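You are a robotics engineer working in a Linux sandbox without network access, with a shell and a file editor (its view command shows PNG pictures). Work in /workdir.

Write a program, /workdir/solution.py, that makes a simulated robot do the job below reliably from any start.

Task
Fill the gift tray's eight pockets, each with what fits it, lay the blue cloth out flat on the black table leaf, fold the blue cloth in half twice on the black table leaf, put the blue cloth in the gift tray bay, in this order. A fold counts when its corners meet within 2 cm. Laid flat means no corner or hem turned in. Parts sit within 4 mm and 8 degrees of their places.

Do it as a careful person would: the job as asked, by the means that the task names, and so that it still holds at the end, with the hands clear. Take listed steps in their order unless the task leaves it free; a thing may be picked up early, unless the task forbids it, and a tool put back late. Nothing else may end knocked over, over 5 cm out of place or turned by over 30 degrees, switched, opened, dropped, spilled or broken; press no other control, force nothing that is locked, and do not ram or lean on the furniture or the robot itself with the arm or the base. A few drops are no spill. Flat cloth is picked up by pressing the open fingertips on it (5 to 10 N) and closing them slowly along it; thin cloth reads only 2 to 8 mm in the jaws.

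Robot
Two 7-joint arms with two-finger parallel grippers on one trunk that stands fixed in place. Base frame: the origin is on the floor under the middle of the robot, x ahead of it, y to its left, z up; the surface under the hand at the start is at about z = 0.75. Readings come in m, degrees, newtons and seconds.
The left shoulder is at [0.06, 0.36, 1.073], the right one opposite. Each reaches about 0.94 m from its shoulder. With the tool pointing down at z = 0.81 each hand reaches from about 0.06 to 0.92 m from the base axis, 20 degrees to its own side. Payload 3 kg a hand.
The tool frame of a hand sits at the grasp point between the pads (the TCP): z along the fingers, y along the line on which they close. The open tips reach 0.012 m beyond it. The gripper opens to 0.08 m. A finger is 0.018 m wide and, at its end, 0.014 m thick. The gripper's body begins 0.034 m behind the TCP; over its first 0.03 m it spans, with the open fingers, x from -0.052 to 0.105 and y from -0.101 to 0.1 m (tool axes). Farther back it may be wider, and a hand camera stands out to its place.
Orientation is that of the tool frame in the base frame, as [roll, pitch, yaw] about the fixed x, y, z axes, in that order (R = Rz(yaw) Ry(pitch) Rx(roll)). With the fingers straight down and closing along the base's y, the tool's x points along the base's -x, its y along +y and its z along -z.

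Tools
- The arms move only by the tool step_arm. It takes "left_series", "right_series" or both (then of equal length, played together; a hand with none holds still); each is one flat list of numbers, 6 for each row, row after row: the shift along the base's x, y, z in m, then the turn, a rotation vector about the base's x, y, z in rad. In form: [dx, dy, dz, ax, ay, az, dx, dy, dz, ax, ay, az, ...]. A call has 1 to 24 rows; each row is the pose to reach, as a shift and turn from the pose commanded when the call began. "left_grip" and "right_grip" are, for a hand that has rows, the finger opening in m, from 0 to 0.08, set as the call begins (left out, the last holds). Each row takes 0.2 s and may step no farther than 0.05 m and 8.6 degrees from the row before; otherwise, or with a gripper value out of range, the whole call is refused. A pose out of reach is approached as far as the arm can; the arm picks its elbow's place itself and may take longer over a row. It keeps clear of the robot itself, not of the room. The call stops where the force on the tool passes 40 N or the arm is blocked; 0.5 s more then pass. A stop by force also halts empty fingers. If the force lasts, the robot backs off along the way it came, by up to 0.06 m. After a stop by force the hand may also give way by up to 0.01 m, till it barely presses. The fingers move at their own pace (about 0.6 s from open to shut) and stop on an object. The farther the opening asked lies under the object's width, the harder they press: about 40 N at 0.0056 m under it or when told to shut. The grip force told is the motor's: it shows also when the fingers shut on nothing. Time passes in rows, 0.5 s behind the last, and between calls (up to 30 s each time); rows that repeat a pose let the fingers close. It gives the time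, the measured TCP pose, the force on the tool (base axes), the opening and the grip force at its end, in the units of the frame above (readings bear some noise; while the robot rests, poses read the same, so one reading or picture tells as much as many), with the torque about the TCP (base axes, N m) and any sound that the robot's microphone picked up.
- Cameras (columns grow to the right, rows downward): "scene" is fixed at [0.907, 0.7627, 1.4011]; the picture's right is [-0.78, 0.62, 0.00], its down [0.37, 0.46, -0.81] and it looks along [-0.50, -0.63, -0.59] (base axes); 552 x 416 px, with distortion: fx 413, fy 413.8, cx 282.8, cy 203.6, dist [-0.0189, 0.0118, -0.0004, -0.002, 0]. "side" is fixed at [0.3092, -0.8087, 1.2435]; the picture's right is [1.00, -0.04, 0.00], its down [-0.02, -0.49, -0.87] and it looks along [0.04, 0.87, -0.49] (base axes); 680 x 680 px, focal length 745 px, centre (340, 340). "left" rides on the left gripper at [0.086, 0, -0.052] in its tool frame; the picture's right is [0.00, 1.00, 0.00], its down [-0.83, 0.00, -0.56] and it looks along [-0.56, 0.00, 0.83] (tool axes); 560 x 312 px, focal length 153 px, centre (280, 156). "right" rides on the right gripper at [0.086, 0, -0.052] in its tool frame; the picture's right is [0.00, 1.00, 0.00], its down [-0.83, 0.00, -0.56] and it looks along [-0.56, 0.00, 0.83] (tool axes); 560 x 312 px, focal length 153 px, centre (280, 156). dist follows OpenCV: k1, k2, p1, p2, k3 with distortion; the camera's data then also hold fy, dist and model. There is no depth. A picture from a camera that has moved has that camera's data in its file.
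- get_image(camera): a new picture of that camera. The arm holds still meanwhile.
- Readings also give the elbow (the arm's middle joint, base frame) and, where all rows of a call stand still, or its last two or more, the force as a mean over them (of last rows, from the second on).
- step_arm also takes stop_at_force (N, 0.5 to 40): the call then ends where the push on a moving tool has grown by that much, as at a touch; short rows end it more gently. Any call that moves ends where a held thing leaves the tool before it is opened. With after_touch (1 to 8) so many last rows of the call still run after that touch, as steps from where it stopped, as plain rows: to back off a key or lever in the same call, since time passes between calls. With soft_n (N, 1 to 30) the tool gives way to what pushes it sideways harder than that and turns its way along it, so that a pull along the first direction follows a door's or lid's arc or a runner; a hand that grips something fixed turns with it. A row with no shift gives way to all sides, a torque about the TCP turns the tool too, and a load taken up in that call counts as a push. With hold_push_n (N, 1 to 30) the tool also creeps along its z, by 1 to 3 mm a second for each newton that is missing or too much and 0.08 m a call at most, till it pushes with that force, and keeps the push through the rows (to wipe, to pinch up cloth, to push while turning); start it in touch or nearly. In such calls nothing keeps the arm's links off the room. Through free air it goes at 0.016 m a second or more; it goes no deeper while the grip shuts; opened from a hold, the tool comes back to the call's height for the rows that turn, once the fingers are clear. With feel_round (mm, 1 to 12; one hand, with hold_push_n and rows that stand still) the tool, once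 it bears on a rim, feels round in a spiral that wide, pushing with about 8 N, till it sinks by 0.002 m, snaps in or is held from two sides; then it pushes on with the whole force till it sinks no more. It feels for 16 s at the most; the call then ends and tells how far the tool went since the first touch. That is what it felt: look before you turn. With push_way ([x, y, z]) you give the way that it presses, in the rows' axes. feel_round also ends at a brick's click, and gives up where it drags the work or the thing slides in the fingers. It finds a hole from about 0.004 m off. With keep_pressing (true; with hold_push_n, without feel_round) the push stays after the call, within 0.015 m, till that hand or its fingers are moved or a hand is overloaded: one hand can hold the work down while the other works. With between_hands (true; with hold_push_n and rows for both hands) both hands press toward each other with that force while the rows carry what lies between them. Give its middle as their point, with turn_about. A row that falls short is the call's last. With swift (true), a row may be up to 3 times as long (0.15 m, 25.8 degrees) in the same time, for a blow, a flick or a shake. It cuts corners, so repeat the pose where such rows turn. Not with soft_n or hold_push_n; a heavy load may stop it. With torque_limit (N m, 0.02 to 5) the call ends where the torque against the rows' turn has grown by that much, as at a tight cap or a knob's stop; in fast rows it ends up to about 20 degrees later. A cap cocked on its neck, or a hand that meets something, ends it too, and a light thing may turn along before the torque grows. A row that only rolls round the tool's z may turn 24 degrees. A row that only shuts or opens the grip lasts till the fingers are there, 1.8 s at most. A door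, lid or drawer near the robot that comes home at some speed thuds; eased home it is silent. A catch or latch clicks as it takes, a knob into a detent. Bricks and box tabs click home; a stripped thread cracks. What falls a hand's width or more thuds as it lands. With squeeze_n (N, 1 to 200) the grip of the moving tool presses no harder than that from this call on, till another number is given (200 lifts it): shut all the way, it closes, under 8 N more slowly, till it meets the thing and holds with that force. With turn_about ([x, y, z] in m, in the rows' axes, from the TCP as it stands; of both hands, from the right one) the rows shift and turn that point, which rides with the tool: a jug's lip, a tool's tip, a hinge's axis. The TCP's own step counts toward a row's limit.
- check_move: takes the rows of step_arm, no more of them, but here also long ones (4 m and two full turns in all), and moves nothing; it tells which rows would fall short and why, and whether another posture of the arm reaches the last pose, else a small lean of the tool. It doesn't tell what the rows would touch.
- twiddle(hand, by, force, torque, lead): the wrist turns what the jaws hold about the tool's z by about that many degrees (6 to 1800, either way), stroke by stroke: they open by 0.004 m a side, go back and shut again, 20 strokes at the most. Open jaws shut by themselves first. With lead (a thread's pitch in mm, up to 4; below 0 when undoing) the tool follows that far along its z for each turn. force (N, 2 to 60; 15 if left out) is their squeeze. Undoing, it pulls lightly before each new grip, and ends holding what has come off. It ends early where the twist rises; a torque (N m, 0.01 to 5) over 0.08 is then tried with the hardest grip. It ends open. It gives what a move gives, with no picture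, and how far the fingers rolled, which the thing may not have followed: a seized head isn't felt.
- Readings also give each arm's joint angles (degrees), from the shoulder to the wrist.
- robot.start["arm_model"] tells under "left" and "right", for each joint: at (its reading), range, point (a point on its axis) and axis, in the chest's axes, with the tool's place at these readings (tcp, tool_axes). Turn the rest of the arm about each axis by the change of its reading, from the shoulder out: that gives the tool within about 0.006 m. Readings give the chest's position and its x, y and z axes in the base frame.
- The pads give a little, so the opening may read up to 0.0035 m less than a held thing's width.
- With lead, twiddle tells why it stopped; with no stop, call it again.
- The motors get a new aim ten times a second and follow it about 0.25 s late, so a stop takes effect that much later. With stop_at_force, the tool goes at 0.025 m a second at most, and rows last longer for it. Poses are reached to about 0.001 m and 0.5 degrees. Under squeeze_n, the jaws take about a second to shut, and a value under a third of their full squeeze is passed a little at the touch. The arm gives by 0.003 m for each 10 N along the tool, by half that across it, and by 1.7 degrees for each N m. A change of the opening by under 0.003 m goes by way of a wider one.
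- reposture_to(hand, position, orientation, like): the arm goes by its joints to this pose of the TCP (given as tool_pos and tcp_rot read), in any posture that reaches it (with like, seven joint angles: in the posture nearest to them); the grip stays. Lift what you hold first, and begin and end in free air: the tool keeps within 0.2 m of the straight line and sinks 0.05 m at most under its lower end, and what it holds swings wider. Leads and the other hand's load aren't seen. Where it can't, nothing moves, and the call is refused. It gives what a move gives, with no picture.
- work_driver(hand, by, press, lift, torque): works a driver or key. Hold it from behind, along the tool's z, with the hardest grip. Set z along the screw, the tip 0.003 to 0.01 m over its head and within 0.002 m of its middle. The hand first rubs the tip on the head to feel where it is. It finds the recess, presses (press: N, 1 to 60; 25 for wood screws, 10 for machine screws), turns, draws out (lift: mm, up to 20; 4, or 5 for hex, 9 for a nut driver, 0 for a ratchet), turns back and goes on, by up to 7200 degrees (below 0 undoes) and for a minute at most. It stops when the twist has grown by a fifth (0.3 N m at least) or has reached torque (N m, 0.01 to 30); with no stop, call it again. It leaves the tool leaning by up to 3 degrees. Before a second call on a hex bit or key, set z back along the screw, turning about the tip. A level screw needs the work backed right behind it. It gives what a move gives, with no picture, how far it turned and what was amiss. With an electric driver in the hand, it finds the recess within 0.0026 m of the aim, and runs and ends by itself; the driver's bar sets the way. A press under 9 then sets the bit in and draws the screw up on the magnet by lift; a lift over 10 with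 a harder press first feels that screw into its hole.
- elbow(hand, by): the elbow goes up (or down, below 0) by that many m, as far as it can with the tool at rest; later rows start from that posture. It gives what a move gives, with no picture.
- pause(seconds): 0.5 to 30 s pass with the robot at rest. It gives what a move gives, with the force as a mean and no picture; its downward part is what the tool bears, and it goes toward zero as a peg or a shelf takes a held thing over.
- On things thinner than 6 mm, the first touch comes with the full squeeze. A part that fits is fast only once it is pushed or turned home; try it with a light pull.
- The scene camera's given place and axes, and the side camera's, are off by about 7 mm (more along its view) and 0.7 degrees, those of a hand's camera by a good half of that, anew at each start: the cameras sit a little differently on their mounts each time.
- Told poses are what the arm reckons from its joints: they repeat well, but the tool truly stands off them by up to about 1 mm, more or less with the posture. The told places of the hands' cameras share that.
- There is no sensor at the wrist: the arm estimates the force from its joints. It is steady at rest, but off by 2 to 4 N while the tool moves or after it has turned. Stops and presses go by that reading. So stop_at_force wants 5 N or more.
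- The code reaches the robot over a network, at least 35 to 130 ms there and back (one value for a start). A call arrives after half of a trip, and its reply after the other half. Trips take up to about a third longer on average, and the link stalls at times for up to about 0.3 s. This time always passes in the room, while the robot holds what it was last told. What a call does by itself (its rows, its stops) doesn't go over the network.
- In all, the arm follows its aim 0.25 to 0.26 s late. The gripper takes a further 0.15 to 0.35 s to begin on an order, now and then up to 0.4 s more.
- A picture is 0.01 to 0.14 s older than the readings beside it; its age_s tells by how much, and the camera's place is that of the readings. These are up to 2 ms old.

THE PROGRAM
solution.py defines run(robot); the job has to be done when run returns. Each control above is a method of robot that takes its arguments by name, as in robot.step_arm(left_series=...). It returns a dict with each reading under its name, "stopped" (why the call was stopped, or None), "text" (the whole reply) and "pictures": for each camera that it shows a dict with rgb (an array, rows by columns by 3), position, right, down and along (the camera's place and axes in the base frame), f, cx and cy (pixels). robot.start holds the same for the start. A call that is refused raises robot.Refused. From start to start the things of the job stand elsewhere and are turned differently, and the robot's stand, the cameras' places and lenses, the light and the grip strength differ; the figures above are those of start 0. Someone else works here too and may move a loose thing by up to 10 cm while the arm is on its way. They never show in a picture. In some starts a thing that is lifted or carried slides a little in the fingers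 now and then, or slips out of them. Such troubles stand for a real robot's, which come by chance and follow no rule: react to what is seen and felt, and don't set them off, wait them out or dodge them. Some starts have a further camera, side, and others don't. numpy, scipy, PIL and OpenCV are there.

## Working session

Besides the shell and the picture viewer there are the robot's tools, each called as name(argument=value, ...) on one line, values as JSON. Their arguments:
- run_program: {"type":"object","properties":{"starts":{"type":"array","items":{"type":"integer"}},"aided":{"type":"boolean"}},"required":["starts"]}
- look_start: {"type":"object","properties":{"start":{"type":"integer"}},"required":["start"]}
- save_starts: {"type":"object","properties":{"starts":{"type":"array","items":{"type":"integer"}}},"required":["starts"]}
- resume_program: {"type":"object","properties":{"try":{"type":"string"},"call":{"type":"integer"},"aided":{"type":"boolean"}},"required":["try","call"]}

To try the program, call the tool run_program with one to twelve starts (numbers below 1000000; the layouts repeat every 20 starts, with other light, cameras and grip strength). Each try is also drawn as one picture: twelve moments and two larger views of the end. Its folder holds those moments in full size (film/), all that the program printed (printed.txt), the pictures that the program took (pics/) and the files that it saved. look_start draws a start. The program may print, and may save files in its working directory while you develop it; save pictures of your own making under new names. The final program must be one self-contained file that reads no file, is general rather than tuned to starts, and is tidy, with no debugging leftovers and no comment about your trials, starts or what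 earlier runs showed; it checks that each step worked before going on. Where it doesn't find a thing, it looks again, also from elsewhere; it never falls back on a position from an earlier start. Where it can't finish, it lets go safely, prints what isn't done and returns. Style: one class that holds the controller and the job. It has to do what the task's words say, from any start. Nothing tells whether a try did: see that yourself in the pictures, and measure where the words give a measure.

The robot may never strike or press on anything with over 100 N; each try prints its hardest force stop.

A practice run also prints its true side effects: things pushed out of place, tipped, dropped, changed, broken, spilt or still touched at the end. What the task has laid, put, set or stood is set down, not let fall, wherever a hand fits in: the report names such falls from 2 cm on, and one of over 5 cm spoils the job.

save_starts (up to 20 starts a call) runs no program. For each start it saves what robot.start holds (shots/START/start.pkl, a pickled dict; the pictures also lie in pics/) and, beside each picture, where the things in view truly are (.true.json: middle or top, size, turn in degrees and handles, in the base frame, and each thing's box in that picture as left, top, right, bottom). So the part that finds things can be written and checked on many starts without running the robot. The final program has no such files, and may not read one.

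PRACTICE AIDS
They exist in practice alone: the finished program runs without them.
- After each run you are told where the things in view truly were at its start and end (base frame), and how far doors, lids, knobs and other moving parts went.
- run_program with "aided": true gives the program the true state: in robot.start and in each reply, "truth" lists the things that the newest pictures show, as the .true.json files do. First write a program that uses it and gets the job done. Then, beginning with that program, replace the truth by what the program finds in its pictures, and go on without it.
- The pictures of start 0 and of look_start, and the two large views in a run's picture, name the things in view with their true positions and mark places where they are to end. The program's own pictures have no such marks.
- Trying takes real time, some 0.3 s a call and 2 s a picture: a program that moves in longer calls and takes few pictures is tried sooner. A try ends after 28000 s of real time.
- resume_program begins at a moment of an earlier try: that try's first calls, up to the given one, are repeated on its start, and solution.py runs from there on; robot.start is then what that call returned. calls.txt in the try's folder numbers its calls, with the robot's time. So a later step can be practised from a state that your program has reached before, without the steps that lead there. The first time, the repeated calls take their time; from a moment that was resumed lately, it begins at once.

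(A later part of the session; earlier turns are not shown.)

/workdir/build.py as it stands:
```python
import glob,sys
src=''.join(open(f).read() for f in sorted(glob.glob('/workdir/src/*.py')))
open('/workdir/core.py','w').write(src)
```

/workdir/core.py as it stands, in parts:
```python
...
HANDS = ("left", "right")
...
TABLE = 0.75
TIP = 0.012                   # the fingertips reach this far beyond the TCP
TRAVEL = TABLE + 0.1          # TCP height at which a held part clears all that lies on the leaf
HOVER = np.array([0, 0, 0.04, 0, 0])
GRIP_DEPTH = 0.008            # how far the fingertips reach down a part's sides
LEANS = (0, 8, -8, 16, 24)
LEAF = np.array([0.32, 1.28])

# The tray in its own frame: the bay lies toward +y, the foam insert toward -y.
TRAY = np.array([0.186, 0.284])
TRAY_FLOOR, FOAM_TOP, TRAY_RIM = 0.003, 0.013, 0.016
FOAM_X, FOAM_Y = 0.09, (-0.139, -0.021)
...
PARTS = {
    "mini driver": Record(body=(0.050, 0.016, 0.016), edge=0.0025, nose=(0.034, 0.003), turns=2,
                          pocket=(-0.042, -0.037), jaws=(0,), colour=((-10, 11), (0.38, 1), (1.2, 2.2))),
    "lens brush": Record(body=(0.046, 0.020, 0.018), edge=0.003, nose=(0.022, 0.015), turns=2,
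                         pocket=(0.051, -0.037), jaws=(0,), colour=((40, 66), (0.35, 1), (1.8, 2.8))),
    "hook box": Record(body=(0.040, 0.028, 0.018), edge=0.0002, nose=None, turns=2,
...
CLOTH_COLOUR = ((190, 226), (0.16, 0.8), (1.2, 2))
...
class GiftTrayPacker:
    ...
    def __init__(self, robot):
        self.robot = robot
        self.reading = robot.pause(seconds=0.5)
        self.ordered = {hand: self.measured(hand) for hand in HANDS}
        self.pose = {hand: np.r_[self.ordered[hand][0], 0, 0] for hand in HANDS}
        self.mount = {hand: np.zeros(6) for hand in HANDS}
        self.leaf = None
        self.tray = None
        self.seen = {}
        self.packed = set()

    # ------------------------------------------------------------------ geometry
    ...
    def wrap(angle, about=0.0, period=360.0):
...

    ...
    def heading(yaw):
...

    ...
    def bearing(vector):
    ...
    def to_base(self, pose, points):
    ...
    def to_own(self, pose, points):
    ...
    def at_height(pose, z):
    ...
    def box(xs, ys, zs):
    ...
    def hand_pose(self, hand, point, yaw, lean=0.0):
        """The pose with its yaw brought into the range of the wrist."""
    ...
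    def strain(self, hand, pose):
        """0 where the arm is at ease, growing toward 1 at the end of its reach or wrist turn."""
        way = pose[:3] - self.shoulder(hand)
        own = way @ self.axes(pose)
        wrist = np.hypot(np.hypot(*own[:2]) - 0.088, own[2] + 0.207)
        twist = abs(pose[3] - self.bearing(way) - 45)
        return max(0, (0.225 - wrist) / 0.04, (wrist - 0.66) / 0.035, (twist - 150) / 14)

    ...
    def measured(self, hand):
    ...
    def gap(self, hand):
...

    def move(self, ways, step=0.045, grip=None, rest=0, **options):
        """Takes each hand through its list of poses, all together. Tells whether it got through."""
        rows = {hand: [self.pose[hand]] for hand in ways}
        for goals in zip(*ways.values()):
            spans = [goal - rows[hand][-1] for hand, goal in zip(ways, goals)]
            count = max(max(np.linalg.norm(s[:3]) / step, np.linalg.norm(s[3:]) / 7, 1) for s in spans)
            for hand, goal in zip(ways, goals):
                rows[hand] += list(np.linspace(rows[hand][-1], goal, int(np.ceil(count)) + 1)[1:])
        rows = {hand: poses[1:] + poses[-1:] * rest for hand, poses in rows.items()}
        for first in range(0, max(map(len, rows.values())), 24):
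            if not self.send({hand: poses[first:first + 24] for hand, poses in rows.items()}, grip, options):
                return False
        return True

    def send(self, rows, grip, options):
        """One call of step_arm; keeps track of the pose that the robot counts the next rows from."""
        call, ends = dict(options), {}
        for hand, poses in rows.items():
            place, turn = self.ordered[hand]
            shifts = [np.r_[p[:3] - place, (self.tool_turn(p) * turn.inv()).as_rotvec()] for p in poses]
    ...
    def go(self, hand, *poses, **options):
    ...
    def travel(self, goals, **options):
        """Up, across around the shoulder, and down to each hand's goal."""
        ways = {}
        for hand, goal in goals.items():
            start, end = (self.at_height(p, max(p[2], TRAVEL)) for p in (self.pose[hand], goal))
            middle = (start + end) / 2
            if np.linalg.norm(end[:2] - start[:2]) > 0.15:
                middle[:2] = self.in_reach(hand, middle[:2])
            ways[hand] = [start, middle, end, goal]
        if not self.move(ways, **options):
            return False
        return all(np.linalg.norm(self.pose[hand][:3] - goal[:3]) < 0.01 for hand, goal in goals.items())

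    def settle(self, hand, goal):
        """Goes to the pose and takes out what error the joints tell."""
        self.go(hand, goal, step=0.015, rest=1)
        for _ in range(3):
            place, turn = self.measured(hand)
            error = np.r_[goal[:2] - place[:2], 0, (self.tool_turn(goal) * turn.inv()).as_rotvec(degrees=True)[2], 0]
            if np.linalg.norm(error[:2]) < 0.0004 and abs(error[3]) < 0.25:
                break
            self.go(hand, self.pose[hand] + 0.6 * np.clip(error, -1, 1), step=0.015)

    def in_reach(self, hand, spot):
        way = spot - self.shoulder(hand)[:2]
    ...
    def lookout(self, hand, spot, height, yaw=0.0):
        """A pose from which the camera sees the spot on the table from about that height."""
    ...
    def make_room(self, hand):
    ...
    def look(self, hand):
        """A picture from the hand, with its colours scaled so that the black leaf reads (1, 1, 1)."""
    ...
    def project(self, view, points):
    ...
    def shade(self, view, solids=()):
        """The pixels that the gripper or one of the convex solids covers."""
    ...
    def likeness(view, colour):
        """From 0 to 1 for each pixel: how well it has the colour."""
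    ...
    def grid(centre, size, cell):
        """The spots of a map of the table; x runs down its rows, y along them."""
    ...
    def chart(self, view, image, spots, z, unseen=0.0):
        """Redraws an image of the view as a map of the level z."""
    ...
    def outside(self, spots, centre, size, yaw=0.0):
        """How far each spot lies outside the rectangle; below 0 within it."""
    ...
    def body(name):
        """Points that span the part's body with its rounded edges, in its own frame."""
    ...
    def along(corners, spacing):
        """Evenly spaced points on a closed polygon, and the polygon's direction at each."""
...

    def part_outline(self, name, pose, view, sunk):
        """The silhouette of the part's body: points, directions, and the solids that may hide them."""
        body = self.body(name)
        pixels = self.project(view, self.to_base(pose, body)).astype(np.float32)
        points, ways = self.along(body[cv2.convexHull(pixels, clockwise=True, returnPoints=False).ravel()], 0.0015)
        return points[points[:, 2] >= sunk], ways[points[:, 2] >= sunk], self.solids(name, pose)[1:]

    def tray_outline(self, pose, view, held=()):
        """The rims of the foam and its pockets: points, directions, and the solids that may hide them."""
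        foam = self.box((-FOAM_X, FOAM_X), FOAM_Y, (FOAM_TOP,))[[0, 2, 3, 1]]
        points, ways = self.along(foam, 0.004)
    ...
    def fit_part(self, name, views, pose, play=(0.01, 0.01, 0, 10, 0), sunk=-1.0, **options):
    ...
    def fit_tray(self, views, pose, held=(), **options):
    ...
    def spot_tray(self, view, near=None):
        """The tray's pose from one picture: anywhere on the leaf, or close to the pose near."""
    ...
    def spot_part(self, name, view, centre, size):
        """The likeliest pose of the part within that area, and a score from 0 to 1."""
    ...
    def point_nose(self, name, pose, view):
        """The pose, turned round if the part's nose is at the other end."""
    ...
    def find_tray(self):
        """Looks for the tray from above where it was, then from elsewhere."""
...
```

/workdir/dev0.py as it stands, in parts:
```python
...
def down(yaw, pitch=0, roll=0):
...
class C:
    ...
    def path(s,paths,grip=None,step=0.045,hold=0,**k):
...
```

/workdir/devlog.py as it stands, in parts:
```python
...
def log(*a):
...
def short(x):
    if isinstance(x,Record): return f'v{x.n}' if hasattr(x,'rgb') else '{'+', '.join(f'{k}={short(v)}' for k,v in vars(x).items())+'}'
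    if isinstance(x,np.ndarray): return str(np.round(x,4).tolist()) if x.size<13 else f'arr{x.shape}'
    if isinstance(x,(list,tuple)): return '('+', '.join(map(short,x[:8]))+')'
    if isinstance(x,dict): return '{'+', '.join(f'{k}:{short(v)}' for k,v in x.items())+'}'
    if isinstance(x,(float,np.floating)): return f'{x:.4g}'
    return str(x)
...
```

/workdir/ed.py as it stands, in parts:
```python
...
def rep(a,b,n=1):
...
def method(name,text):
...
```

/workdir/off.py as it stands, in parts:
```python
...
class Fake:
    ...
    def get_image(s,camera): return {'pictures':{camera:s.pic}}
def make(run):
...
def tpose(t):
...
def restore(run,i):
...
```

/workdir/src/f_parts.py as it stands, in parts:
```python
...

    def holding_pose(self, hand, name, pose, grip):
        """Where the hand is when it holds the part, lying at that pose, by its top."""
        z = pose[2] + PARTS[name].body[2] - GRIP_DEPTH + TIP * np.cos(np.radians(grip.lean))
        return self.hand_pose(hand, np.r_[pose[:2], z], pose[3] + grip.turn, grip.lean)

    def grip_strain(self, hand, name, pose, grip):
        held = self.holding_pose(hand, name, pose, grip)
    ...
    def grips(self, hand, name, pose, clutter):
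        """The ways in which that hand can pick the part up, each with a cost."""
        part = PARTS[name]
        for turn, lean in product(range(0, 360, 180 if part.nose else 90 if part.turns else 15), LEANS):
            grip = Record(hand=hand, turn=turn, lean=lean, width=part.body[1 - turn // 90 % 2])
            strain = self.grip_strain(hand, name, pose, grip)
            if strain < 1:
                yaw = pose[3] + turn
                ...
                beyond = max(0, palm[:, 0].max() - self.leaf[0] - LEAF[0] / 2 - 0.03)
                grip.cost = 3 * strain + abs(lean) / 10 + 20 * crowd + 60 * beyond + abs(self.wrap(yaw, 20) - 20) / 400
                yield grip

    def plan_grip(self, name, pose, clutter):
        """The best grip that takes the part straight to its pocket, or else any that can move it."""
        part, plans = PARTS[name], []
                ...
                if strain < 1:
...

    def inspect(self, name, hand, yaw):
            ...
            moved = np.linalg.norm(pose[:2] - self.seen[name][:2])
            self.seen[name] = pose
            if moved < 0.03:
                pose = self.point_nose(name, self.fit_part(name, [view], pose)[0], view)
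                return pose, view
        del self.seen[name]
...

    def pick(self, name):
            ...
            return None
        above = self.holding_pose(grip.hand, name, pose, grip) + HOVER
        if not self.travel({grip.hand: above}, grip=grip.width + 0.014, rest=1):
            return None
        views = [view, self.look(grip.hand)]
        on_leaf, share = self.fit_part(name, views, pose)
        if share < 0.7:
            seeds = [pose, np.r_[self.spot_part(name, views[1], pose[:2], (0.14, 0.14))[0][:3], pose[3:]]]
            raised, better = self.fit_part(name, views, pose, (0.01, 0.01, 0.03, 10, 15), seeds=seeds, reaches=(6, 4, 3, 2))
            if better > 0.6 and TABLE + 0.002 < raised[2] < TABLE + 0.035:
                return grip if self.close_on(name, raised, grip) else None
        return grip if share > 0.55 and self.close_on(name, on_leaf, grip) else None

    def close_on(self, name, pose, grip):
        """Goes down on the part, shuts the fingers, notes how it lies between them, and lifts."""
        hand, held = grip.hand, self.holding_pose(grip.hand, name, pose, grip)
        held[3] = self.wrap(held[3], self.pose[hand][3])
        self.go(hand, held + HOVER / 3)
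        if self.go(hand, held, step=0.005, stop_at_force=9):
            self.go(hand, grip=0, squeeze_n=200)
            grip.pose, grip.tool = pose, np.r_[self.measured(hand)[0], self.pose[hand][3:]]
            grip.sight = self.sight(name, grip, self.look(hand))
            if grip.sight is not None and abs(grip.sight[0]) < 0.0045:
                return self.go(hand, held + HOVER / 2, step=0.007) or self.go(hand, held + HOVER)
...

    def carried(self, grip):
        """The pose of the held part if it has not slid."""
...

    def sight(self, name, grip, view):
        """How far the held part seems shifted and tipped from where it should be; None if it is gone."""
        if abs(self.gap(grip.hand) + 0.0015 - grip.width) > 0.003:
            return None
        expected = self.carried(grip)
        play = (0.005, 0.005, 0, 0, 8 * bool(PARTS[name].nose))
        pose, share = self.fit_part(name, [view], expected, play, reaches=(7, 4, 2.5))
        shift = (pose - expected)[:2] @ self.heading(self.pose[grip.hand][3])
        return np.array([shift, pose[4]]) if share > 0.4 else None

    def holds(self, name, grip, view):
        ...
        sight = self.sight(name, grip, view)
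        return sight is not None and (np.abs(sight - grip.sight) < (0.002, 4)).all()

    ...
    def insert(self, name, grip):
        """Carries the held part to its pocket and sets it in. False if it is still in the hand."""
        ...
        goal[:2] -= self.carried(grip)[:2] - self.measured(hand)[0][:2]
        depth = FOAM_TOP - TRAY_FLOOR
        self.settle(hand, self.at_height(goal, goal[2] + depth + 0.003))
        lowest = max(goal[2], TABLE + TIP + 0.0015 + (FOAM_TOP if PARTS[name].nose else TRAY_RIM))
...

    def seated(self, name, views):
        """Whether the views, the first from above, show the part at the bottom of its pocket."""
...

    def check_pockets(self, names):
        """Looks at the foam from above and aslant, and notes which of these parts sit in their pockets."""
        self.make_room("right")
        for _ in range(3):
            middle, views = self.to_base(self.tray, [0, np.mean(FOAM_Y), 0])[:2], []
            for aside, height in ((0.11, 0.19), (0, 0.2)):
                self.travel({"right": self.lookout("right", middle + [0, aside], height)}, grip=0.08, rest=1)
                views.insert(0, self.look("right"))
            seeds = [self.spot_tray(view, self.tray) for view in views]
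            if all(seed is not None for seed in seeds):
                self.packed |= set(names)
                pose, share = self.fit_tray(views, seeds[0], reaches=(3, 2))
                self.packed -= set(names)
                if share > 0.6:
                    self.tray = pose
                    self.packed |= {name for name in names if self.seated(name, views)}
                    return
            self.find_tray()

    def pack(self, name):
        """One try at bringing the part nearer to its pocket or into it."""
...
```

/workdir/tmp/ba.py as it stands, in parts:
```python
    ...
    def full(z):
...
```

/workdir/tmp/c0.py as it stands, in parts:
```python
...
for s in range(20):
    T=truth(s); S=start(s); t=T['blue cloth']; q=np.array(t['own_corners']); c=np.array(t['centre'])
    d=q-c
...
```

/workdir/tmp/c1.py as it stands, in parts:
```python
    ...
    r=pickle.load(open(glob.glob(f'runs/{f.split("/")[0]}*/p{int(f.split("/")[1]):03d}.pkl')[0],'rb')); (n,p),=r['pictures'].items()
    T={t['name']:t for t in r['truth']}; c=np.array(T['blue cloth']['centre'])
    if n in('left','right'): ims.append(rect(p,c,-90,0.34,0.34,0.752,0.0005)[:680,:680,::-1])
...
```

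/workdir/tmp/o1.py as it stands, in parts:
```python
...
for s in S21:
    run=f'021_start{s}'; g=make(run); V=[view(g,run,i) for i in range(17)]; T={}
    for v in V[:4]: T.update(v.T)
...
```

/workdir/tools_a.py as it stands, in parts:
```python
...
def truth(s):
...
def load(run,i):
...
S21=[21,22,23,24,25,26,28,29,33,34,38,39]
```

```bash
cd /workdir && cat > tmp/e4.py <<'EOF'
import sys,re; sys.path.insert(0,'.')
from ed import *
rep("TRAY_FLOOR, FOAM_TOP, TRAY_RIM = 0.003,","TRAY_FLOOR, FOAM_TOP, TRAY_RIM = 0.0036,")
rep("(0.225 - wrist) / 0.04, (wrist - 0.66) / 0.035, (twist - 150) / 14","(0.235 - wrist) / 0.045, (wrist - 0.66) / 0.035, (twist + abs(pose[4]) - 140) / 22")
method('move','''
    def move(self, ways, step=0.045, grip=None, rest=0, **options):
        """Takes each hand through its list of poses, all together. Tells whether they arrived."""
        for _ in range(12):
            rows = {hand: [self.pose[hand]] for hand in ways}
            for goals in zip(*ways.values()):
                spans = [goal - rows[hand][-1] for hand, goal in zip(ways, goals)]
                count = max(max(np.linalg.norm(s[:3]) / step, np.linalg.norm(s[3:]) / 7, 1) for s in spans)
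                for hand, goal in zip(ways, goals):
                    rows[hand] += list(np.linspace(rows[hand][-1], goal, int(np.ceil(count - 1e-6)) + 1)[1:])
            rows, rest = {hand: poses[1:] + poses[-1:] * rest for hand, poses in rows.items()}, 0
            if not self.send({hand: poses[:24] for hand, poses in rows.items()}, grip, options):
                return False
            ways = {hand: poses[24:] for hand, poses in rows.items()}
            if not any(ways.values()):
                misses = np.array([self.pose[hand] - poses[-1] for hand, poses in rows.items()])
                return bool((np.abs(misses) < (0.006, 0.006, 0.1 if "hold_push_n" in options else 0.006, 4, 4)).all())
        return False
''')
rep('''        if not self.move(ways, **options):
            return False
        return all(np.linalg.norm(self.pose[hand][:3] - goal[:3]) < 0.01 for hand, goal in goals.items())
''','''        return self.move(ways, **options)

    def lower(self, hand, goal, **options):
        """Goes down to the goal; an arm that is cramped near its shoulder swings its elbow aside for it."""
        if self.go(hand, goal, **options):
            return True
        if self.reading["stopped"]:
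            return False
        self.reading = self.robot.elbow(hand=hand, by=-0.08)
        return self.go(hand, goal, **options)
''')
rep("        self.go(hand, goal, step=0.015, rest=1)\n","        if not self.lower(hand, goal, step=0.015, rest=1):\n            return False\n")
rep("0.6 * np.clip(error, -1, 1), step=0.015)\n","0.6 * np.clip(error, -1, 1), step=0.015)\n        return True\n")
method('part_outline','''
    def part_outline(self, name, pose, view, sunk):
        """The silhouette of the part's body above the level sunk: points and directions."""
        body, (length, _, height) = self.body(name), PARTS[name].body
        pixels = self.project(view, self.to_base(pose, body)).astype(np.float32)
        points, ways = self.along(body[cv2.convexHull(pixels, clockwise=True, returnPoints=False).ravel()], 0.0015)
        under_nose = bool(PARTS[name].nose) & (points[:, 0] > length / 2 - 0.004) & (points[:, 2] < 0.7 * height)
        shown = (points[:, 2] >= sunk) & ~under_nose
        return points[shown], ways[shown], []
''')
method('holding_pose','''
    def holding_pose(self, hand, name, pose, grip):
        """Where the hand is when it holds the part, lying at that pose, by its top."""
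        z = pose[2] + PARTS[name].body[2] - GRIP_DEPTH + self.heading(abs(grip.lean)) @ (TIP, 0.005)
        return self.hand_pose(hand, np.r_[pose[:2], z], pose[3] + grip.turn, grip.lean)
''')
rep("""                grip.cost = 3 * strain + abs(lean) / 10 + 20 * crowd + 60 * beyond + abs(self.wrap(yaw, 20) - 20) / 400
""","""                grip.cost = 4 * strain + abs(lean) / 10 + 20 * crowd + 60 * beyond + abs(self.wrap(yaw, 20) - 20) / 400
                grip.cost += sum(0.7 for failed in self.failed if failed[:2] == (name, hand) and abs(self.wrap(failed[2] - yaw)) < 40)
""")
rep("        self.packed = set()\n","        self.failed = []\n        self.packed = set()\n")
method('plan_grip','''
    def seats(self, name, grip):
        """The turns against the tray with which the right hand can set the part in, each after its cost."""
        part = PARTS[name]
        for jaws, half in product(part.jaws, (0, 180)):
            turn = (jaws + half - grip.turn) % 360
            strain = self.grip_strain("right", name, self.seat(name, turn), grip)
            if strain < 1 and (not part.turns or turn % (360 // part.turns) == 0):
                yield 4 * strain + 0.3 * (jaws != part.jaws[0]) + 2 * bool(part.nose and turn), turn

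    def plan_grip(self, name, pose, clutter):
        """The best grip: one that takes the part to its pocket, or one that first moves it to a better spot."""
        least = min((cost + abs(lean) / 10 for turn, lean in product(range(0, 360, 90), LEANS)
                     for cost, _ in self.seats(name, Record(turn=turn, lean=lean))), default=0)
        plans = []
        for hand in HANDS:
            for grip in self.grips(hand, name, pose, clutter):
                ways = [(least + 1.2, None)] + (list(self.seats(name, grip)) if hand == "right" else [])
                plans += [Record(**{**vars(grip), "cost": grip.cost + cost, "seat": turn}) for cost, turn in ways]
        direct = [plan for plan in plans if plan.seat is not None and self.moved.count(name) > 1]
        return min(direct or plans, key=lambda plan: plan.cost, default=None)
''')
rep("        self.failed = []\n","        self.failed = []\n        self.moved = []\n")
rep("""        above = self.holding_pose(grip.hand, name, pose, grip) + HOVER
        if not self.travel({grip.hand: above}, grip=grip.width + 0.014, rest=1):
            return None
        views = [view, self.look(grip.hand)]
        on_leaf, share = self.fit_part(name, views, pose)
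        if share < 0.7:
            seeds = [pose, np.r_[self.spot_part(name, views[1], pose[:2], (0.14, 0.14))[0][:3], pose[3:]]]
            raised, better = self.fit_part(name, views, pose, (0.01, 0.01, 0.03, 10, 15), seeds=seeds, reaches=(6, 4, 3, 2))
            if better > 0.6 and TABLE + 0.002 < raised[2] < TABLE + 0.035:
                return grip if self.close_on(name, raised, grip) else None
        return grip if share > 0.55 and self.close_on(name, on_leaf, grip) else None
""","""        above = self.holding_pose(grip.hand, name, pose, grip) + HOVER
        if self.travel({grip.hand: above}, grip=grip.width + 0.014, rest=1):
            pose = self.measure(name, pose, [view, self.look(grip.hand)])
            if pose is not None and self.close_on(name, pose, grip):
                return grip
        self.failed.append((name, grip.hand, above[3]))
        return None

    def measure(self, name, pose, views):
        \"\"\"The part's exact pose from a view from above and a slanting one; None if they disagree.\"\"\"
        on_leaf, share = self.fit_part(name, views, self.at_height(pose, TABLE + 0.001))
        if share < 0.7:
            seeds = [pose, np.r_[self.spot_part(name, views[1], pose[:2], (0.14, 0.14))[0][:3], pose[3:]]]
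            raised, better = self.fit_part(name, views, pose, (0.01, 0.01, 0.03, 10, 15), seeds=seeds, reaches=(6, 4, 3, 2))
            if better > 0.6 and TABLE + 0.002 < raised[2] < TABLE + 0.035:
                return raised
        return self.at_height(on_leaf, TABLE) if share > 0.55 else None
""")
rep("""        self.go(hand, held + HOVER / 3)
        if self.go(hand, held, step=0.005, stop_at_force=9):
""","""        if self.lower(hand, held + HOVER / 3) and self.lower(hand, held, step=0.005, stop_at_force=9):
""")
method('sight','''
    def sight(self, name, grip, view):
        """How far the held part seems shifted from where it should be; None if it is gone."""
        if abs(self.gap(grip.hand) + 0.0015 - grip.width) > 0.003:
            return None
        expected = self.carried(grip)
        pose, share = self.fit_part(name, [view], expected, (0.005, 0.005, 0, 0, 0), reaches=(7, 4, 2.5))
        return (pose - expected)[:2] @ self.heading(self.pose[grip.hand][3]) if share > 0.4 else None
''')
rep("abs(grip.sight[0]) < 0.0045","abs(grip.sight) < 0.005")
rep("(np.abs(sight - grip.sight) < (0.002, 4)).all()","abs(sight - grip.sight) < 0.003")
rep("        self.seen[name] = pose\n\n    def insert","        self.seen[name] = pose\n        self.moved.append(name)\n\n    def insert")
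s=open('src/f_parts.py').read()
a=s.index("        depth = FOAM_TOP - TRAY_FLOOR\n"); b=s.index("    def seated")
s=s[:a]+'''        if not self.sink(name, goal):
            return False
        self.go(hand, grip=grip.width + 0.006)
        self.go(hand, self.pose[hand] + HOVER / 2, held + HOVER, rest=1)
        return True

    def sink(self, name, goal):
        """Lowers the held part into its pocket, feeling round for it if the part lands on the rim."""
        hand, over = "right", goal[2] + FOAM_TOP - TRAY_FLOOR + 0.003
        tips = self.heading(abs(goal[4])) @ (TIP, 0.009) + 0.0012
        lowest = max(goal[2], TABLE + tips + (FOAM_TOP if PARTS[name].nose else TRAY_RIM))
        for shift in ((0, 0), (2, 0), (-2, 0), (0, 1.5), (0, -1.5), (4, 0), (-4, 0), (2, 1.5), (-2, -1.5)):
            if not self.settle(hand, np.r_[self.to_base(goal, np.r_[shift, 0] / 1000)[:2], over, goal[3:]]):
                return False
            for _ in range(2):
                self.lower(hand, self.at_height(self.pose[hand], lowest), step=0.002, stop_at_force=6)
                if self.measured(hand)[0][2] < lowest + 0.0012:
                    return True
            if self.measured(hand)[0][2] < goal[2] + 0.004 and not PARTS[name].nose:
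                return True
            self.go(hand, self.at_height(self.pose[hand], over))
        return False

'''+s[b:]
open('src/f_parts.py','w').write(s)
method('seated','''
    def seated(self, name, view):
        """Whether the view from above shows the part in its pocket."""
        part = PARTS[name]
        for turn in (0, 180) if part.nose else (0,):
            seat = self.seat(name, turn)
            pose, share = self.fit_part(name, [view], seat, (0.005, 0.005, 0, 5, 0), FOAM_TOP - TRAY_FLOOR, reaches=(3, 2))
            patch, z = self.grid(seat[:2], (0.016, 0.016), 0.002), seat[2] + part.body[2]
            colour = self.likeness(view, part.colour)
            if name in ("hook box", "screw vial"):
                colour = self.likeness(view, ((90, 375), (0, 0.45), (1.2, 2)))
            if (share > 0.5 and self.chart(view, colour, patch, z).mean() > 0.3
                    and np.linalg.norm((pose - seat)[:2]) < 0.0035 and abs(pose[3] - seat[3]) < 6
                    and self.point_nose(name, seat, view)[3] == seat[3]):
                return True
        return False
''')
method('check_pockets','''
    def check_pockets(self, names):
        """Looks down on the foam and notes which of these parts sit in their pockets."""
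        self.make_room("right")
        doubted = set(names)
        self.packed |= doubted
        for attempt in range(3):
            spot = np.multiply(PARTS[min(doubted)].pocket, attempt > 0) + [0, np.mean(FOAM_Y) * (attempt == 0)]
            self.travel({"right": self.lookout("right", self.to_base(self.tray, np.r_[spot, 0]), 0.165 + 0.01 * attempt)}, rest=1)
            view = self.look("right")
            pose = self.spot_tray(view, self.tray)
            if pose is None or self.fit_tray([view], pose, reaches=(2,))[1] < 0.55:
                self.find_tray()
                continue
            self.tray = pose
            doubted = {name for name in doubted if not self.seated(name, view)}
            if not doubted:
                break
        self.packed -= doubted
''')
EOF
python3 tmp/e4.py; cat > tmp/o7.py <<'EOF'
import sys,re; sys.path.insert(0,'.')
from off import *
for d in sorted(glob.glob(f'runs/024*')):
    L=open(d+'/log.txt').read(); run=d[5:]; o=[]
    for i in re.findall(r'seated \([a-z ]+, \(v(\d+)',L):
        g,v=restore(run,int(i)); T=v.T
        true={n for n in PARTS if n in T and np.linalg.norm(g.to_own(g.tray,T[n]['centre'])[:2]-PARTS[n].pocket)<.005}; g.packed=true
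        p=g.spot_tray(v,g.tray); o.append(f'{g.fit_tray([v],p,reaches=(2,))[1]:.2f}'); g.tray=p
        o+=[f'{n}@{i}:{n in true}' for n in PARTS if g.seated(n,v)!=(n in true)]
    print(run,*o)
EOF
python3 tmp/o7.py
```

```text
024_start20 0.97
024_start30 1.00 1.00 1.00 1.00 1.00 1.00
024_start37 1.00 1.00 1.00 1.00
024_start41 0.99 1.00 1.00 1.00
024_start46 1.00 0.98 hook box@38:False 1.00 hook box@53:False 0.98 lens brush@68:True hook box@68:False 0.99 lens brush@78:True 0.99 lens brush@117:True
024_start59 1.00 1.00 1.00 1.00
```

```bash
cd /workdir && cat > tmp/o3.py <<'EOF'
import sys,re; sys.path.insert(0,'.')
from off import *
for i in (53,68):
    g,v=restore('024_start46',i); n='lens brush'; g.tray=g.spot_tray(v,g.tray); seat=g.seat(n,0)
    print(seat,g.fit_part(n,[v],seat,(.005,.005,0,5,0),.0094,reaches=(3,2)),g.point_nose(n,seat,v)[3],tpose(v.T[n]))
    for m in (n,'hook box'):
      u=g.project(v,g.seat(m)[:3]+[0,0,.018]).round().astype(int); print(v.raw[u[1],u[0]],v.hsv[u[1],u[0]])
EOF
python3 tmp/o3.py
```

```text
[ 0.4294 -0.3715  0.7536  2.4356  0.    ] (array([ 0.4291, -0.3711,  0.7536,  1.8709,  0.    ]), np.float64(0.98)) 2.4356313903353133 [ 0.429  -0.3724  0.754   2.      0.    ]
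[242 206  81] [48.128  0.649  3.29 ]
[246 248 230] [97.8808  0.0559  3.4868]
[ 0.4293 -0.371   0.7536  2.4555  0.    ] (array([ 0.429 , -0.3671,  0.7536,  2.1594,  0.    ]), np.float64(0.86)) 2.4554938382915297 [ 0.429  -0.3714  0.754   2.      0.    ]
[255 226 105] [50.6214  0.5691  3.3272]
[253 254 240] [112.0507   0.0331   3.4154]
```

```bash
cd /workdir && python3 - <<'EOF'
from ed import *
rep("FOAM_TOP - TRAY_FLOOR, reaches=(3, 2))","FOAM_TOP - TRAY_FLOOR, reaches=(2,))")
EOF
python3 tmp/o7.py; cat > tmp/c2.py <<'EOF'
import sys,re; sys.path.insert(0,'.')
from off import *
ims=[]
for s in S21:
    run=f'021_start{s}'; g=make(run); v=view(g,run,8); t=v.T['blue cloth']; sp=g.grid(t['centre'][:2],(.24,.3),.0011)
    px=g.project(v,np.dstack([sp,np.full(sp.shape[:2],.752)])).astype(np.float32); im=cv2.remap(v.raw,px,None,cv2.INTER_CUBIC)
    for k,c in enumerate(t['own_corners']): q=((np.array(c[:2])-sp[0,0])/.0011).astype(int); cv2.putText(im,str(k),(q[1]-4,q[0]+4),0,.4,(255,0,0),1)
    cv2.putText(im,str(s),(2,12),0,.5,(255,255,0),1); ims.append(im)
grid(ims,6); print(v.place,t)
EOF
python3 tmp/c2.py
```

```text
024_start20 0.97
024_start30 1.00 1.00 1.00 1.00 1.00 1.00
024_start37 1.00 1.00 1.00 1.00
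024_start41 0.99 1.00 1.00 1.00
024_start46 1.00 0.98 hook box@38:False 1.00 hook box@53:False 0.98 hook box@68:False 0.99 0.99
024_start59 1.00 1.00 1.00 1.00
[ 0.5976 -0.0792  1.0485] {'name': 'blue cloth', 'centre': [0.56, -0.078, 0.764], 'corners': [[0.648, -0.139, 0.771], [0.629, 0.003, 0.751], [0.486, -0.012, 0.759], [0.607, -0.204, 0.751]], 'top_z': 0.796, 'own_corners': [[0.536, 0.015, 0.751], [0.543, -0.088, 0.75], [0.607, -0.204, 0.751], [0.629, 0.003, 0.751]], 'lies_open': 0.39}
```

View /workdir/tmp/a.png

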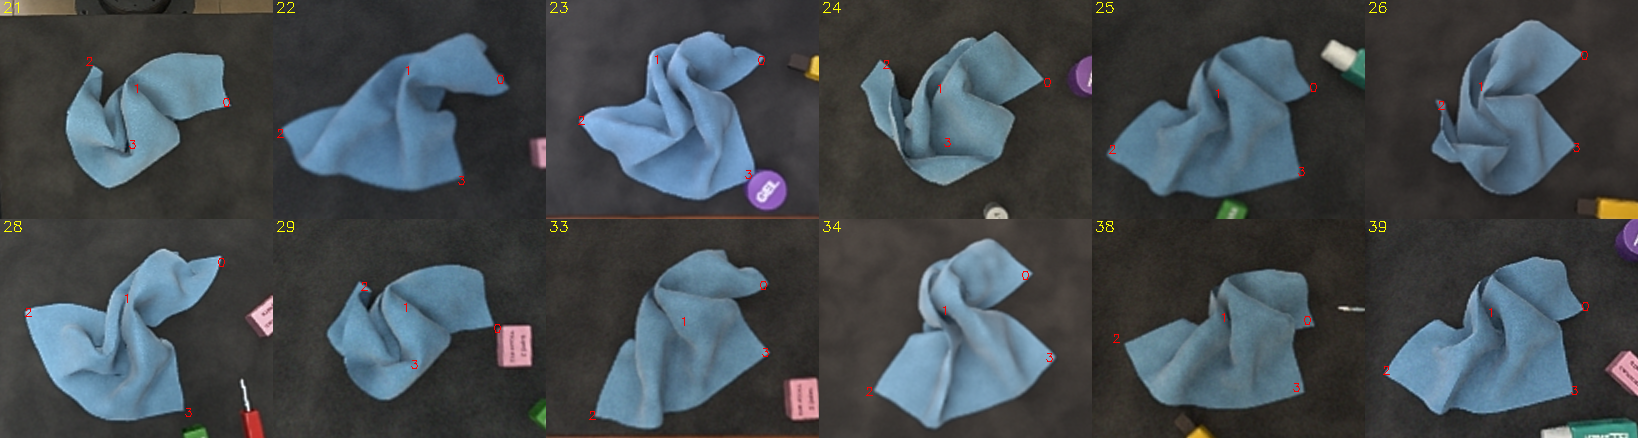

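```bash
cd /workdir && cat > src/g_cloth_see.py <<'EOF'
    # ------------------------------------------------------------------ seeing the cloth

    def cloth_mask(self, view, spots, z=TABLE + 0.002):
        """The spots that the cloth covers on the leaf, as the view shows it."""
        blue = self.chart(view, view.rgb[..., 2] - view.rgb[..., 0], spots, z)
        sure = self.chart(view, self.likeness(view, CLOTH_COLOUR), spots, z) > 0.5
        tray = self.to_base(self.tray, self.box(*np.outer(TRAY / 2 + 0.002, (-1, 1)), (0, TRAY_RIM)))
        free = self.chart(view, self.shade(view, [tray]), spots, z) < 0.5
        sure &= free & (self.outside(spots, self.leaf, LEAF) < 0)
        if not sure.any():
            return sure
        blobs, count = ndimage.label(ndimage.binary_opening(free & (blue > 0.45 * np.median(blue[sure])), iterations=2))
        largest = np.bincount(blobs[sure], minlength=count + 2)[1:].argmax() + 1
        return ndimage.binary_fill_holes(blobs == largest)

    def trace(self, mask, spots):
        """The shape in a map of 1 mm cells: its area, middle, outline (anticlockwise) and sharp tips."""
        contour = max(cv2.findContours(mask.astype(np.uint8), cv2.RETR_EXTERNAL, cv2.CHAIN_APPROX_NONE)[0], key=len)
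        ring = ndimage.gaussian_filter1d(spots[contour[:, 0, 1], contour[:, 0, 0]], 1, axis=0, mode="wrap")
        outline = self.along(ring, 0.001)[0]
        return Record(mask=mask, spots=spots, area=mask.sum() * 1e-6, middle=spots[mask].mean(0),
                      outline=outline, tips=self.tips(outline))

    def tips(self, outline):
        """The points of an outline that may be corners, each with how blunt and crooked it is."""
        ahead, behind = np.roll(outline, -14, 0) - outline, np.roll(outline, 14, 0) - outline
        angles = (self.bearing(behind.T) - self.bearing(ahead.T)) % 360
        tips = []
        for index in np.flatnonzero((angles < 135) & (angles == ndimage.minimum_filter1d(angles, 29, mode="wrap"))):
            arms = [outline.take(index + way * np.arange(5, 27), 0, mode="wrap") for way in (1, -1)]
            lines = [np.polyfit(np.arange(len(arm)), arm, 1) for arm in arms]
            ways = [slope / np.linalg.norm(slope) for slope, _ in lines]
            angle = (self.bearing(ways[1]) - self.bearing(ways[0])) % 360
            if 25 < angle < 135:
                place = lines[0][1] + ways[0] * np.linalg.solve(np.c_[ways[0], -ways[1]], lines[1][1] - lines[0][1])[0]
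                blunt = np.linalg.norm(outline - place, axis=1).min()
                crooked = sum(np.std(arm @ [-way[1], way[0]]) for arm, way in zip(arms, ways))
                inward = self.bearing(ways[0] + ways[1])
                tips.append(Record(index=index, place=place + max(0, blunt - 0.002) * self.heading(inward), angle=angle,
                                   inward=inward, radius=blunt / (1 / np.sin(np.radians(angle / 2)) - 1), crooked=crooked))
        return tips

EOF
cat > cv.py <<'EOF'
from off import *
def draw(g,v,label,size=(.3,.36),cell=.0013,c=None):
    t=v.T['blue cloth']; sp=g.grid(t['centre'][:2],size,cell)
    px=g.project(v,np.dstack([sp,np.full(sp.shape[:2],.752)])).astype(np.float32); im=cv2.remap(v.raw,px,None,cv2.INTER_CUBIC)
    P=lambda p: tuple(((np.array(p[:2])-sp[0,0])/cell).round().astype(int)[::-1].tolist())
    for k,q in enumerate(t['own_corners']): q=P(q); cv2.circle(im,q,1,(255,0,0),-1); cv2.putText(im,str(k),(q[0]+3,q[1]+4),0,.4,(255,60,60),1)
    if c:
        for tip in c.tips: cv2.circle(im,P(tip.place),4,(0,255,0),1)
    cv2.putText(im,f"{label} {t['lies_open']} z{(t['top_z']-.75)*1000:.0f}",(2,12),0,.45,(255,255,0),1); return im
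EOF
cat > tmp/c2.py <<'EOF'
import sys,re; sys.path.insert(0,'.')
from cv import *
for s in S21:
    run=f'021_start{s}'; g=make(run); v=view(g,run,8); t=v.T['blue cloth']; T=truth(s%20); g.tray=tpose(T['gift tray']); g.leaf=np.array(T['black table leaf']['top'][:2])
    sp=g.grid(t['centre'][:2],(.5,.6),.001); c=g.trace(g.cloth_mask(v,sp),sp); Q=np.array(t['own_corners'])[:,:2]; o=[]
    for tip in c.tips:
        d=np.linalg.norm(Q-tip.place,axis=1); o.append(f"{'*'+str(d.argmin()) if d.min()<.012 else '-'} {tip.angle:.0f} {tip.radius*1e3:.0f} {tip.crooked*1e3:.1f}")
    print(s,round(c.area/.0576,2),t['lies_open'],' | '.join(o))
EOF
python3 tmp/c2.py
```

```text
21 0.28 0.26 *2 28 6 0.8 | - 103 11 0.7 | *0 83 2 0.4 | - 90 9 0.5
22 0.4 0.36 *2 86 7 0.3 | *3 90 8 0.4 | - 118 5 2.2 | - 62 7 1.3
23 0.41 0.36 - 115 14 0.5 | *2 83 6 0.5 | - 90 15 1.5 | *0 68 5 0.5
24 0.33 0.3 *2 69 6 0.8 | - 122 2 0.7 | - 128 5 2.2 | *0 79 4 0.3 | - 111 5 0.9
25 0.44 0.39 - 116 11 0.6 | *2 82 6 0.4 | - 113 11 1.3 | *3 91 7 0.3 | *0 77 6 0.5 | - 110 10 0.5
26 0.34 0.31 - 93 7 0.5 | *3 90 6 0.3 | *0 83 5 0.1
28 0.39 0.37 *2 86 9 0.5 | *3 92 6 0.4 | *0 59 4 0.4
29 0.28 0.25 *2 33 7 1.5 | - 107 10 0.7 | *0 80 5 0.2 | - 111 13 0.4
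33 0.39 0.36 *2 87 6 0.4 | - 123 8 2.1 | *3 86 4 0.3 | *0 67 7 1.0 | - 125 12 2.2 | - 129 1 1.3
34 0.41 0.37 *2 87 6 0.3 | - 110 11 0.9 | *3 90 6 0.3 | *0 80 4 0.3
38 0.38 0.35 *2 89 5 0.3 | *3 91 7 0.3 | *0 91 1 1.2 | - 102 11 0.5
39 0.41 0.39 - 116 10 0.6 | *2 87 6 0.2 | - 115 9 1.6 | *3 91 7 0.4 | *0 78 6 0.4 | - 111 8 0.4
```

```bash
cd /workdir && python3 - <<'EOF'
from ed import *
rep("""                tips.append(Record(index=index, place=place + max(0, blunt - 0.002) * self.heading(inward), angle=angle,
                                   inward=inward, radius=blunt / (1 / np.sin(np.radians(angle / 2)) - 1), crooked=crooked))
        return tips
""","""                radius = blunt / (1 / np.sin(np.radians(angle / 2)) - 1)
                faults = (angle - 92) / 10, (78 - angle) / 20, (radius - 0.007) / 0.003, (crooked - 0.0005) / 0.0004
                tips.append(Record(index=index, place=place + max(0, blunt - 0.002) * self.heading(inward), angle=angle,
                                   inward=inward, doubt=np.maximum(faults, 0).sum()))
        return tips

    def see_cloth(self):
        \"\"\"Looks down on the cloth, searching the leaf for it if need be, and returns its shape.\"\"\"
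        self.make_room("right")
        places = [self.cloth_at] + [self.leaf + [0, y] for y in (0, 0.3, -0.3)]
        for _ in range(7):
            if not places:
                break
            place = places.pop(0)
            self.travel({"right": self.lookout("right", place, 0.32)}, grip=0.08, rest=1)
            spots = self.grid((self.leaf[0], place[1]), (0.5, 0.8), 0.001)
            mask = self.cloth_mask(self.look("right"), spots)
            if mask.sum() > 4000:
                cloth = self.trace(mask, spots)
                self.cloth_at = cloth.middle
                if np.linalg.norm(cloth.middle - place) < 0.06:
                    return cloth
                places.insert(0, cloth.middle)
        raise RuntimeError("the blue cloth was not found")
""")
rep("LEAF = np.array([0.32, 1.28])\n","LEAF = np.array([0.32, 1.28])\nCLOTH = 0.24                  # the side of the square cloth\nTOUCH = TABLE + TIP + 0.002   # TCP height at which the fingertips touch flat cloth\n")
rep("        self.tray = None\n","        self.tray = None\n        self.cloth_at = None\n")
EOF
cat > src/h_cloth.py <<'EOF'
    # ------------------------------------------------------------------ handling the cloth

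    def shift(self, hands, *shifts, **options):
        """Moves the hands together through these shifts (x, y, z), each from where they stand now."""
        return self.move({hand: [self.pose[hand] + np.r_[shift, 0, 0] for shift in shifts] for hand in hands}, **options)

    def level(self, hands, z, **options):
        return self.move({hand: [self.at_height(self.pose[hand], z)] for hand in hands}, **options)

    def press(self, poses, opening, push):
        """Sets the fingertips on the cloth at these poses and presses them down."""
        if not (self.travel({hand: self.at_height(pose, TOUCH + 0.06) for hand, pose in poses.items()}, grip=opening)
                and self.level(poses, TOUCH + 0.005, step=0.02)):
            return False
        return self.shift(poses, (0, 0, 0), rest=3, hold_push_n=push)

    def pinch(self, poses, opening=0.034, push=7):
        """Pinches the cloth up at these poses. Tells whether every hand has it."""
        if self.press(poses, opening, push):
            self.shift(poses, (0, 0, 0), rest=1, hold_push_n=push, grip=0, squeeze_n=5)
            return self.has_cloth(poses)
        return False

    def has_cloth(self, hands):
        return all(self.gap(hand) > 0.0007 for hand in hands)

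    def let_go(self, hands, opening=0.04):
        self.shift(hands, (0, 0, 0), grip=opening)
        self.level(hands, TRAVEL, step=0.02)

EOF
cat >> devlog.py <<'EOF'
def resume(robot,run,**k):
    import glob
    g=make(robot,quiet='shift level tips trace cloth_mask has_cloth'.split()); f=sorted(glob.glob(f'/workdir/runs/{run}*/p[0-9]*.pkl'))[-1]; d=pickle.load(open(f,'rb')); st=d['state']
    for key in('mount','leaf','tray'): setattr(g,key,st[key])
    g.packed=set(PARTS); g.cloth_at=g.leaf.copy()
    for h in HANDS:
        p,R=g.measured(h); y,l,_=Rotation.from_matrix(R.as_matrix()*[-1,1,-1]).as_euler('ZYX',degrees=True); g.pose[h]=g.hand_pose(h,p,y,l)
    see=g.see_cloth
    def sc(label=''):
        c=see(); t=g.robot.T.get('blue cloth')
        if t:
            q=np.array(t['own_corners']); c.Q=q[:,:2]
            log('SEE',g.robot.n-1,label,f'@{g.robot.calls}',t['lies_open'],round(c.area/.0576,3),'top',round((t['top_z']-.75)*1e3),'sides',(np.linalg.norm(q-np.roll(q,-1,0),axis=1)*1e3).round().astype(int),'diag',(np.linalg.norm(q[:2]-q[2:],axis=1)*1e3).round().astype(int),'z',((q[:,2]-.75)*1e3).round().astype(int),'tips',*[f"{np.linalg.norm(c.Q-p.place,axis=1).argmin() if np.linalg.norm(c.Q-p.place,axis=1).min()<.01 else '-'}:{p.doubt:.1f}" for p in c.tips])
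        return c
    g.see_cloth=sc
    return g
EOF
sed -i "s/if hasattr(x,'rgb') else/if hasattr(x,'rgb') else 'cloth' if hasattr(x,'outline') else/" devlog.py
cat > cs.py <<'EOF'
import sys
from cv import *
d=sorted(glob.glob('runs/*'))[-1] if sys.argv[1]=='l' else glob.glob(f'runs/{sys.argv[1]}*')[0]
ims=[]; L=open(d+'/log.txt').read().split('\n')
S=[l for l in L if l.startswith('SEE')]; S=eval('S['+sys.argv[2]+']') if len(sys.argv)>2 else S
for l in L:
    if l in S:
        print(l[4:]); i=int(l.split()[1]); g,v=restore(d[5:],i); ims.append(draw(g,v,' '.join(l.split()[1:3])))
    elif l.startswith(('NOTE','Trace','  File','Runtime','Refused')) or 'Error' in l: print(l[:200])
grid(ims,min(6,len(ims)))
EOF
cat > solution.py <<'EOF'
import sys; sys.path.insert(0,'/workdir')
from devlog import *
def run(robot):
    g=resume(robot,'022'); c=g.see_cloth('0'); spot=np.array([g.leaf[0]-.02,0.06])
    for k,(sgn,yaw) in enumerate([(1,90),(-1,90),(1,0),(-1,0),(1,90)]):
        tip=min(c.tips,key=lambda t:t.doubt-10*sgn*t.place[1]); h='right'
        p=g.hand_pose(h,np.r_[tip.place+.028*g.heading(tip.inward),TOUCH],g.wrap(tip.inward,60,180))
        ok=g.pinch({h:p},.032); log('NOTE',ok,g.gap(h))
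        a=spot-[0,sgn*.17]; b=spot+[0,sgn*.2]
        g.go(h,g.at_height(g.pose[h],.9),np.r_[a,1.1,yaw,0],step=.03,rest=3); g.robot.get_image(camera='scene')
        g.go(h,np.r_[a,1.07,yaw,0],np.r_[b-[0,sgn*.06],.785,yaw,0],np.r_[b,.768,yaw,0],step=.025)
        g.let_go([h]); g.cloth_at=spot+[0,sgn*.05]; c=g.see_cloth(f'y{yaw}')
EOF
python3 build.py; cd /tmp && python3 -c "import runpy; runpy.run_path('/workdir/solution.py')"
```

```text
(no output)
```

resume_program(try="022_start32", call=279, aided=true)

```text
start 32: the program ran to its end; ended at 576 s after 59 calls; force stops 0; side effects: none; picture: runs/025_start32/film.png
truly, at the start (base frame, m): gift tray middle [0.501, -0.36, 0.758], turned 4.0 degrees; cleaner bottle middle [0.574, 0.398, 0.763], turned -68.0 degrees; mini driver middle [0.422, 0.249, 0.758], turned 171.0 degrees; lens brush middle [0.559, 0.121, 0.759], turned 51.0 degrees; gel pot middle [0.525, 0.209, 0.761], turned -134.0 degrees; pad pot middle [0.589, 0.215, 0.76], turned 103.0 degrees; screw vial middle [0.674, 0.18, 0.763], turned -15.0 degrees; hook box middle [0.663, 0.254, 0.759], turned 111.0 degrees; wax cube middle [0.402, 0.418, 0.761], turned 31.0 degrees; blue cloth middle [0.502, -0.055, 0.764], its own corners [[0.474, 0.041, 0.751], [0.483, -0.073, 0.752], [0.484, -0.156, 0.751], [0.592, 0.008, 0.751]], 34% lying open; black table leaf top [0.518, 0.0, 0.75], turned -90.0 degrees; gift tray bay top [0.497, -0.301, 0.753], turned 4.0 degrees; box near end wall middle [0.746, 0.166, 0.806], turned to 3.0 degrees (shut 0.0, open 90.0); box near end wall middle [0.745, 0.164, 0.803], turned to 0.0 degrees (shut 0.0, open 90.0); corner tab middle [0.741, 0.119, 0.807], turned to 5.0 degrees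 (shut 0.0, open 90.0); corner tab middle [0.754, 0.212, 0.805], turned to 0.0 degrees (shut 0.0, open 90.0)
truly, at the end (base frame, m): gift tray middle [0.501, -0.365, 0.758], turned 2.0 degrees; cleaner bottle middle [0.467, -0.442, 0.767], turned 2.0 degrees; mini driver middle [0.429, -0.404, 0.766], turned -179.0 degrees; lens brush middle [0.553, -0.4, 0.763], turned 2.0 degrees; gel pot middle [0.566, -0.443, 0.765], turned -57.0 degrees; pad pot middle [0.528, -0.48, 0.764], turned 91.0 degrees; screw vial middle [0.572, -0.484, 0.767], turned -27.0 degrees; hook box middle [0.442, -0.483, 0.763], turned 2.0 degrees; wax cube middle [0.487, -0.482, 0.765], turned 2.0 degrees; blue cloth middle [0.491, 0.108, 0.757], its own corners [[0.411, -0.047, 0.753], [0.566, 0.096, 0.752], [0.483, 0.284, 0.755], [0.495, 0.105, 0.751]], 43% lying open; black table leaf top [0.518, 0.0, 0.75], turned -90.0 degrees; gift tray bay top [0.499, -0.306, 0.753], turned 2.0 degrees; corner tab middle [0.741, 0.119, 0.807], turned to 5.0 degrees (shut 0.0, open 90.0); corner tab middle [0.741, 0.116, 0.804], turned to 0.0 degrees (shut 0.0, open 90.0); box near end wall middle [0.746, 0.166, 0.806], turned to 3.0 degrees (shut 0.0, open 90.0); box near end wall middle [0.745, 0.164, 0.803], turned to 0.0 degrees (shut 0.0, open 90.0)
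truly, parts that move: box near end wall turns from 0 (shut) to 90 (open) degrees: 3 at the start, 3 to 3 on the way, 3 at the end; box near end wall turns from 0 (shut) to 90 (open) degrees: 0 at the start, 0 to 0 on the way, 0 at the end; corner tab turns from 0 (shut) to 90 (open) degrees: 5 at the start, 0 to 5 on the way, 5 at the end; lid ear turns from 0 (shut) to 90 (open) degrees: 90 at the start, 90 to 90 on the way, 90 at the end; lid ear turns from 0 (shut) to 90 (open) degrees: 0 at the start, 0 to 0 on the way, 0 at the end; corner tab turns from 0 (shut) to 90 (open) degrees: 0 at the start, 0 to 0 on the way, 0 at the end; box near end wall turns from 0 (shut) to 90 (open) degrees: 3 at the start, 0 to 90 on the way, 0 at the end; left temple arm turns from 85 (shut) to 0 (open) degrees: -0 at the start, -0 to -0 on the way, -0 at the end
```

```bash
cd /workdir && python3 cs.py l
```

```text
0 0 @4 0.34 0.382 top 52 sides [114  83 196 123] diag [197 136] z [1 2 1 1] tips 2:0.0 3:0.2 0:0.0
NOTE True 0.0023
2 y90 @15 0.43 0.466 top 33 sides [217 158 195 147] diag [339  79] z [7 2 1 1] tips 1:5.3 2:1.2 -:4.6 0:2.6 -:4.5
NOTE True 0.0024
4 y90 @26 0.4 0.431 top 35 sides [199 141 179 179] diag [339  73] z [10  1  5  1] tips -:4.4 2:3.5
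NOTE True 0.0024
6 y0 @37 0.42 0.449 top 25 sides [210 190 162 170] diag [300  62] z [11  2 14  1] tips 0:2.2 -:4.8 -:5.0
NOTE True 0.0026
8 y0 @48 0.36 0.384 top 26 sides [174 201 163 138] diag [292  80] z [2 2 1 1] tips 2:1.7
NOTE True 0.0023
10 y90 @59 0.43 0.458 top 24 sides [211 206 179 174] diag [339  72] z [3 2 5 1] tips 0:4.4 1:4.6
```

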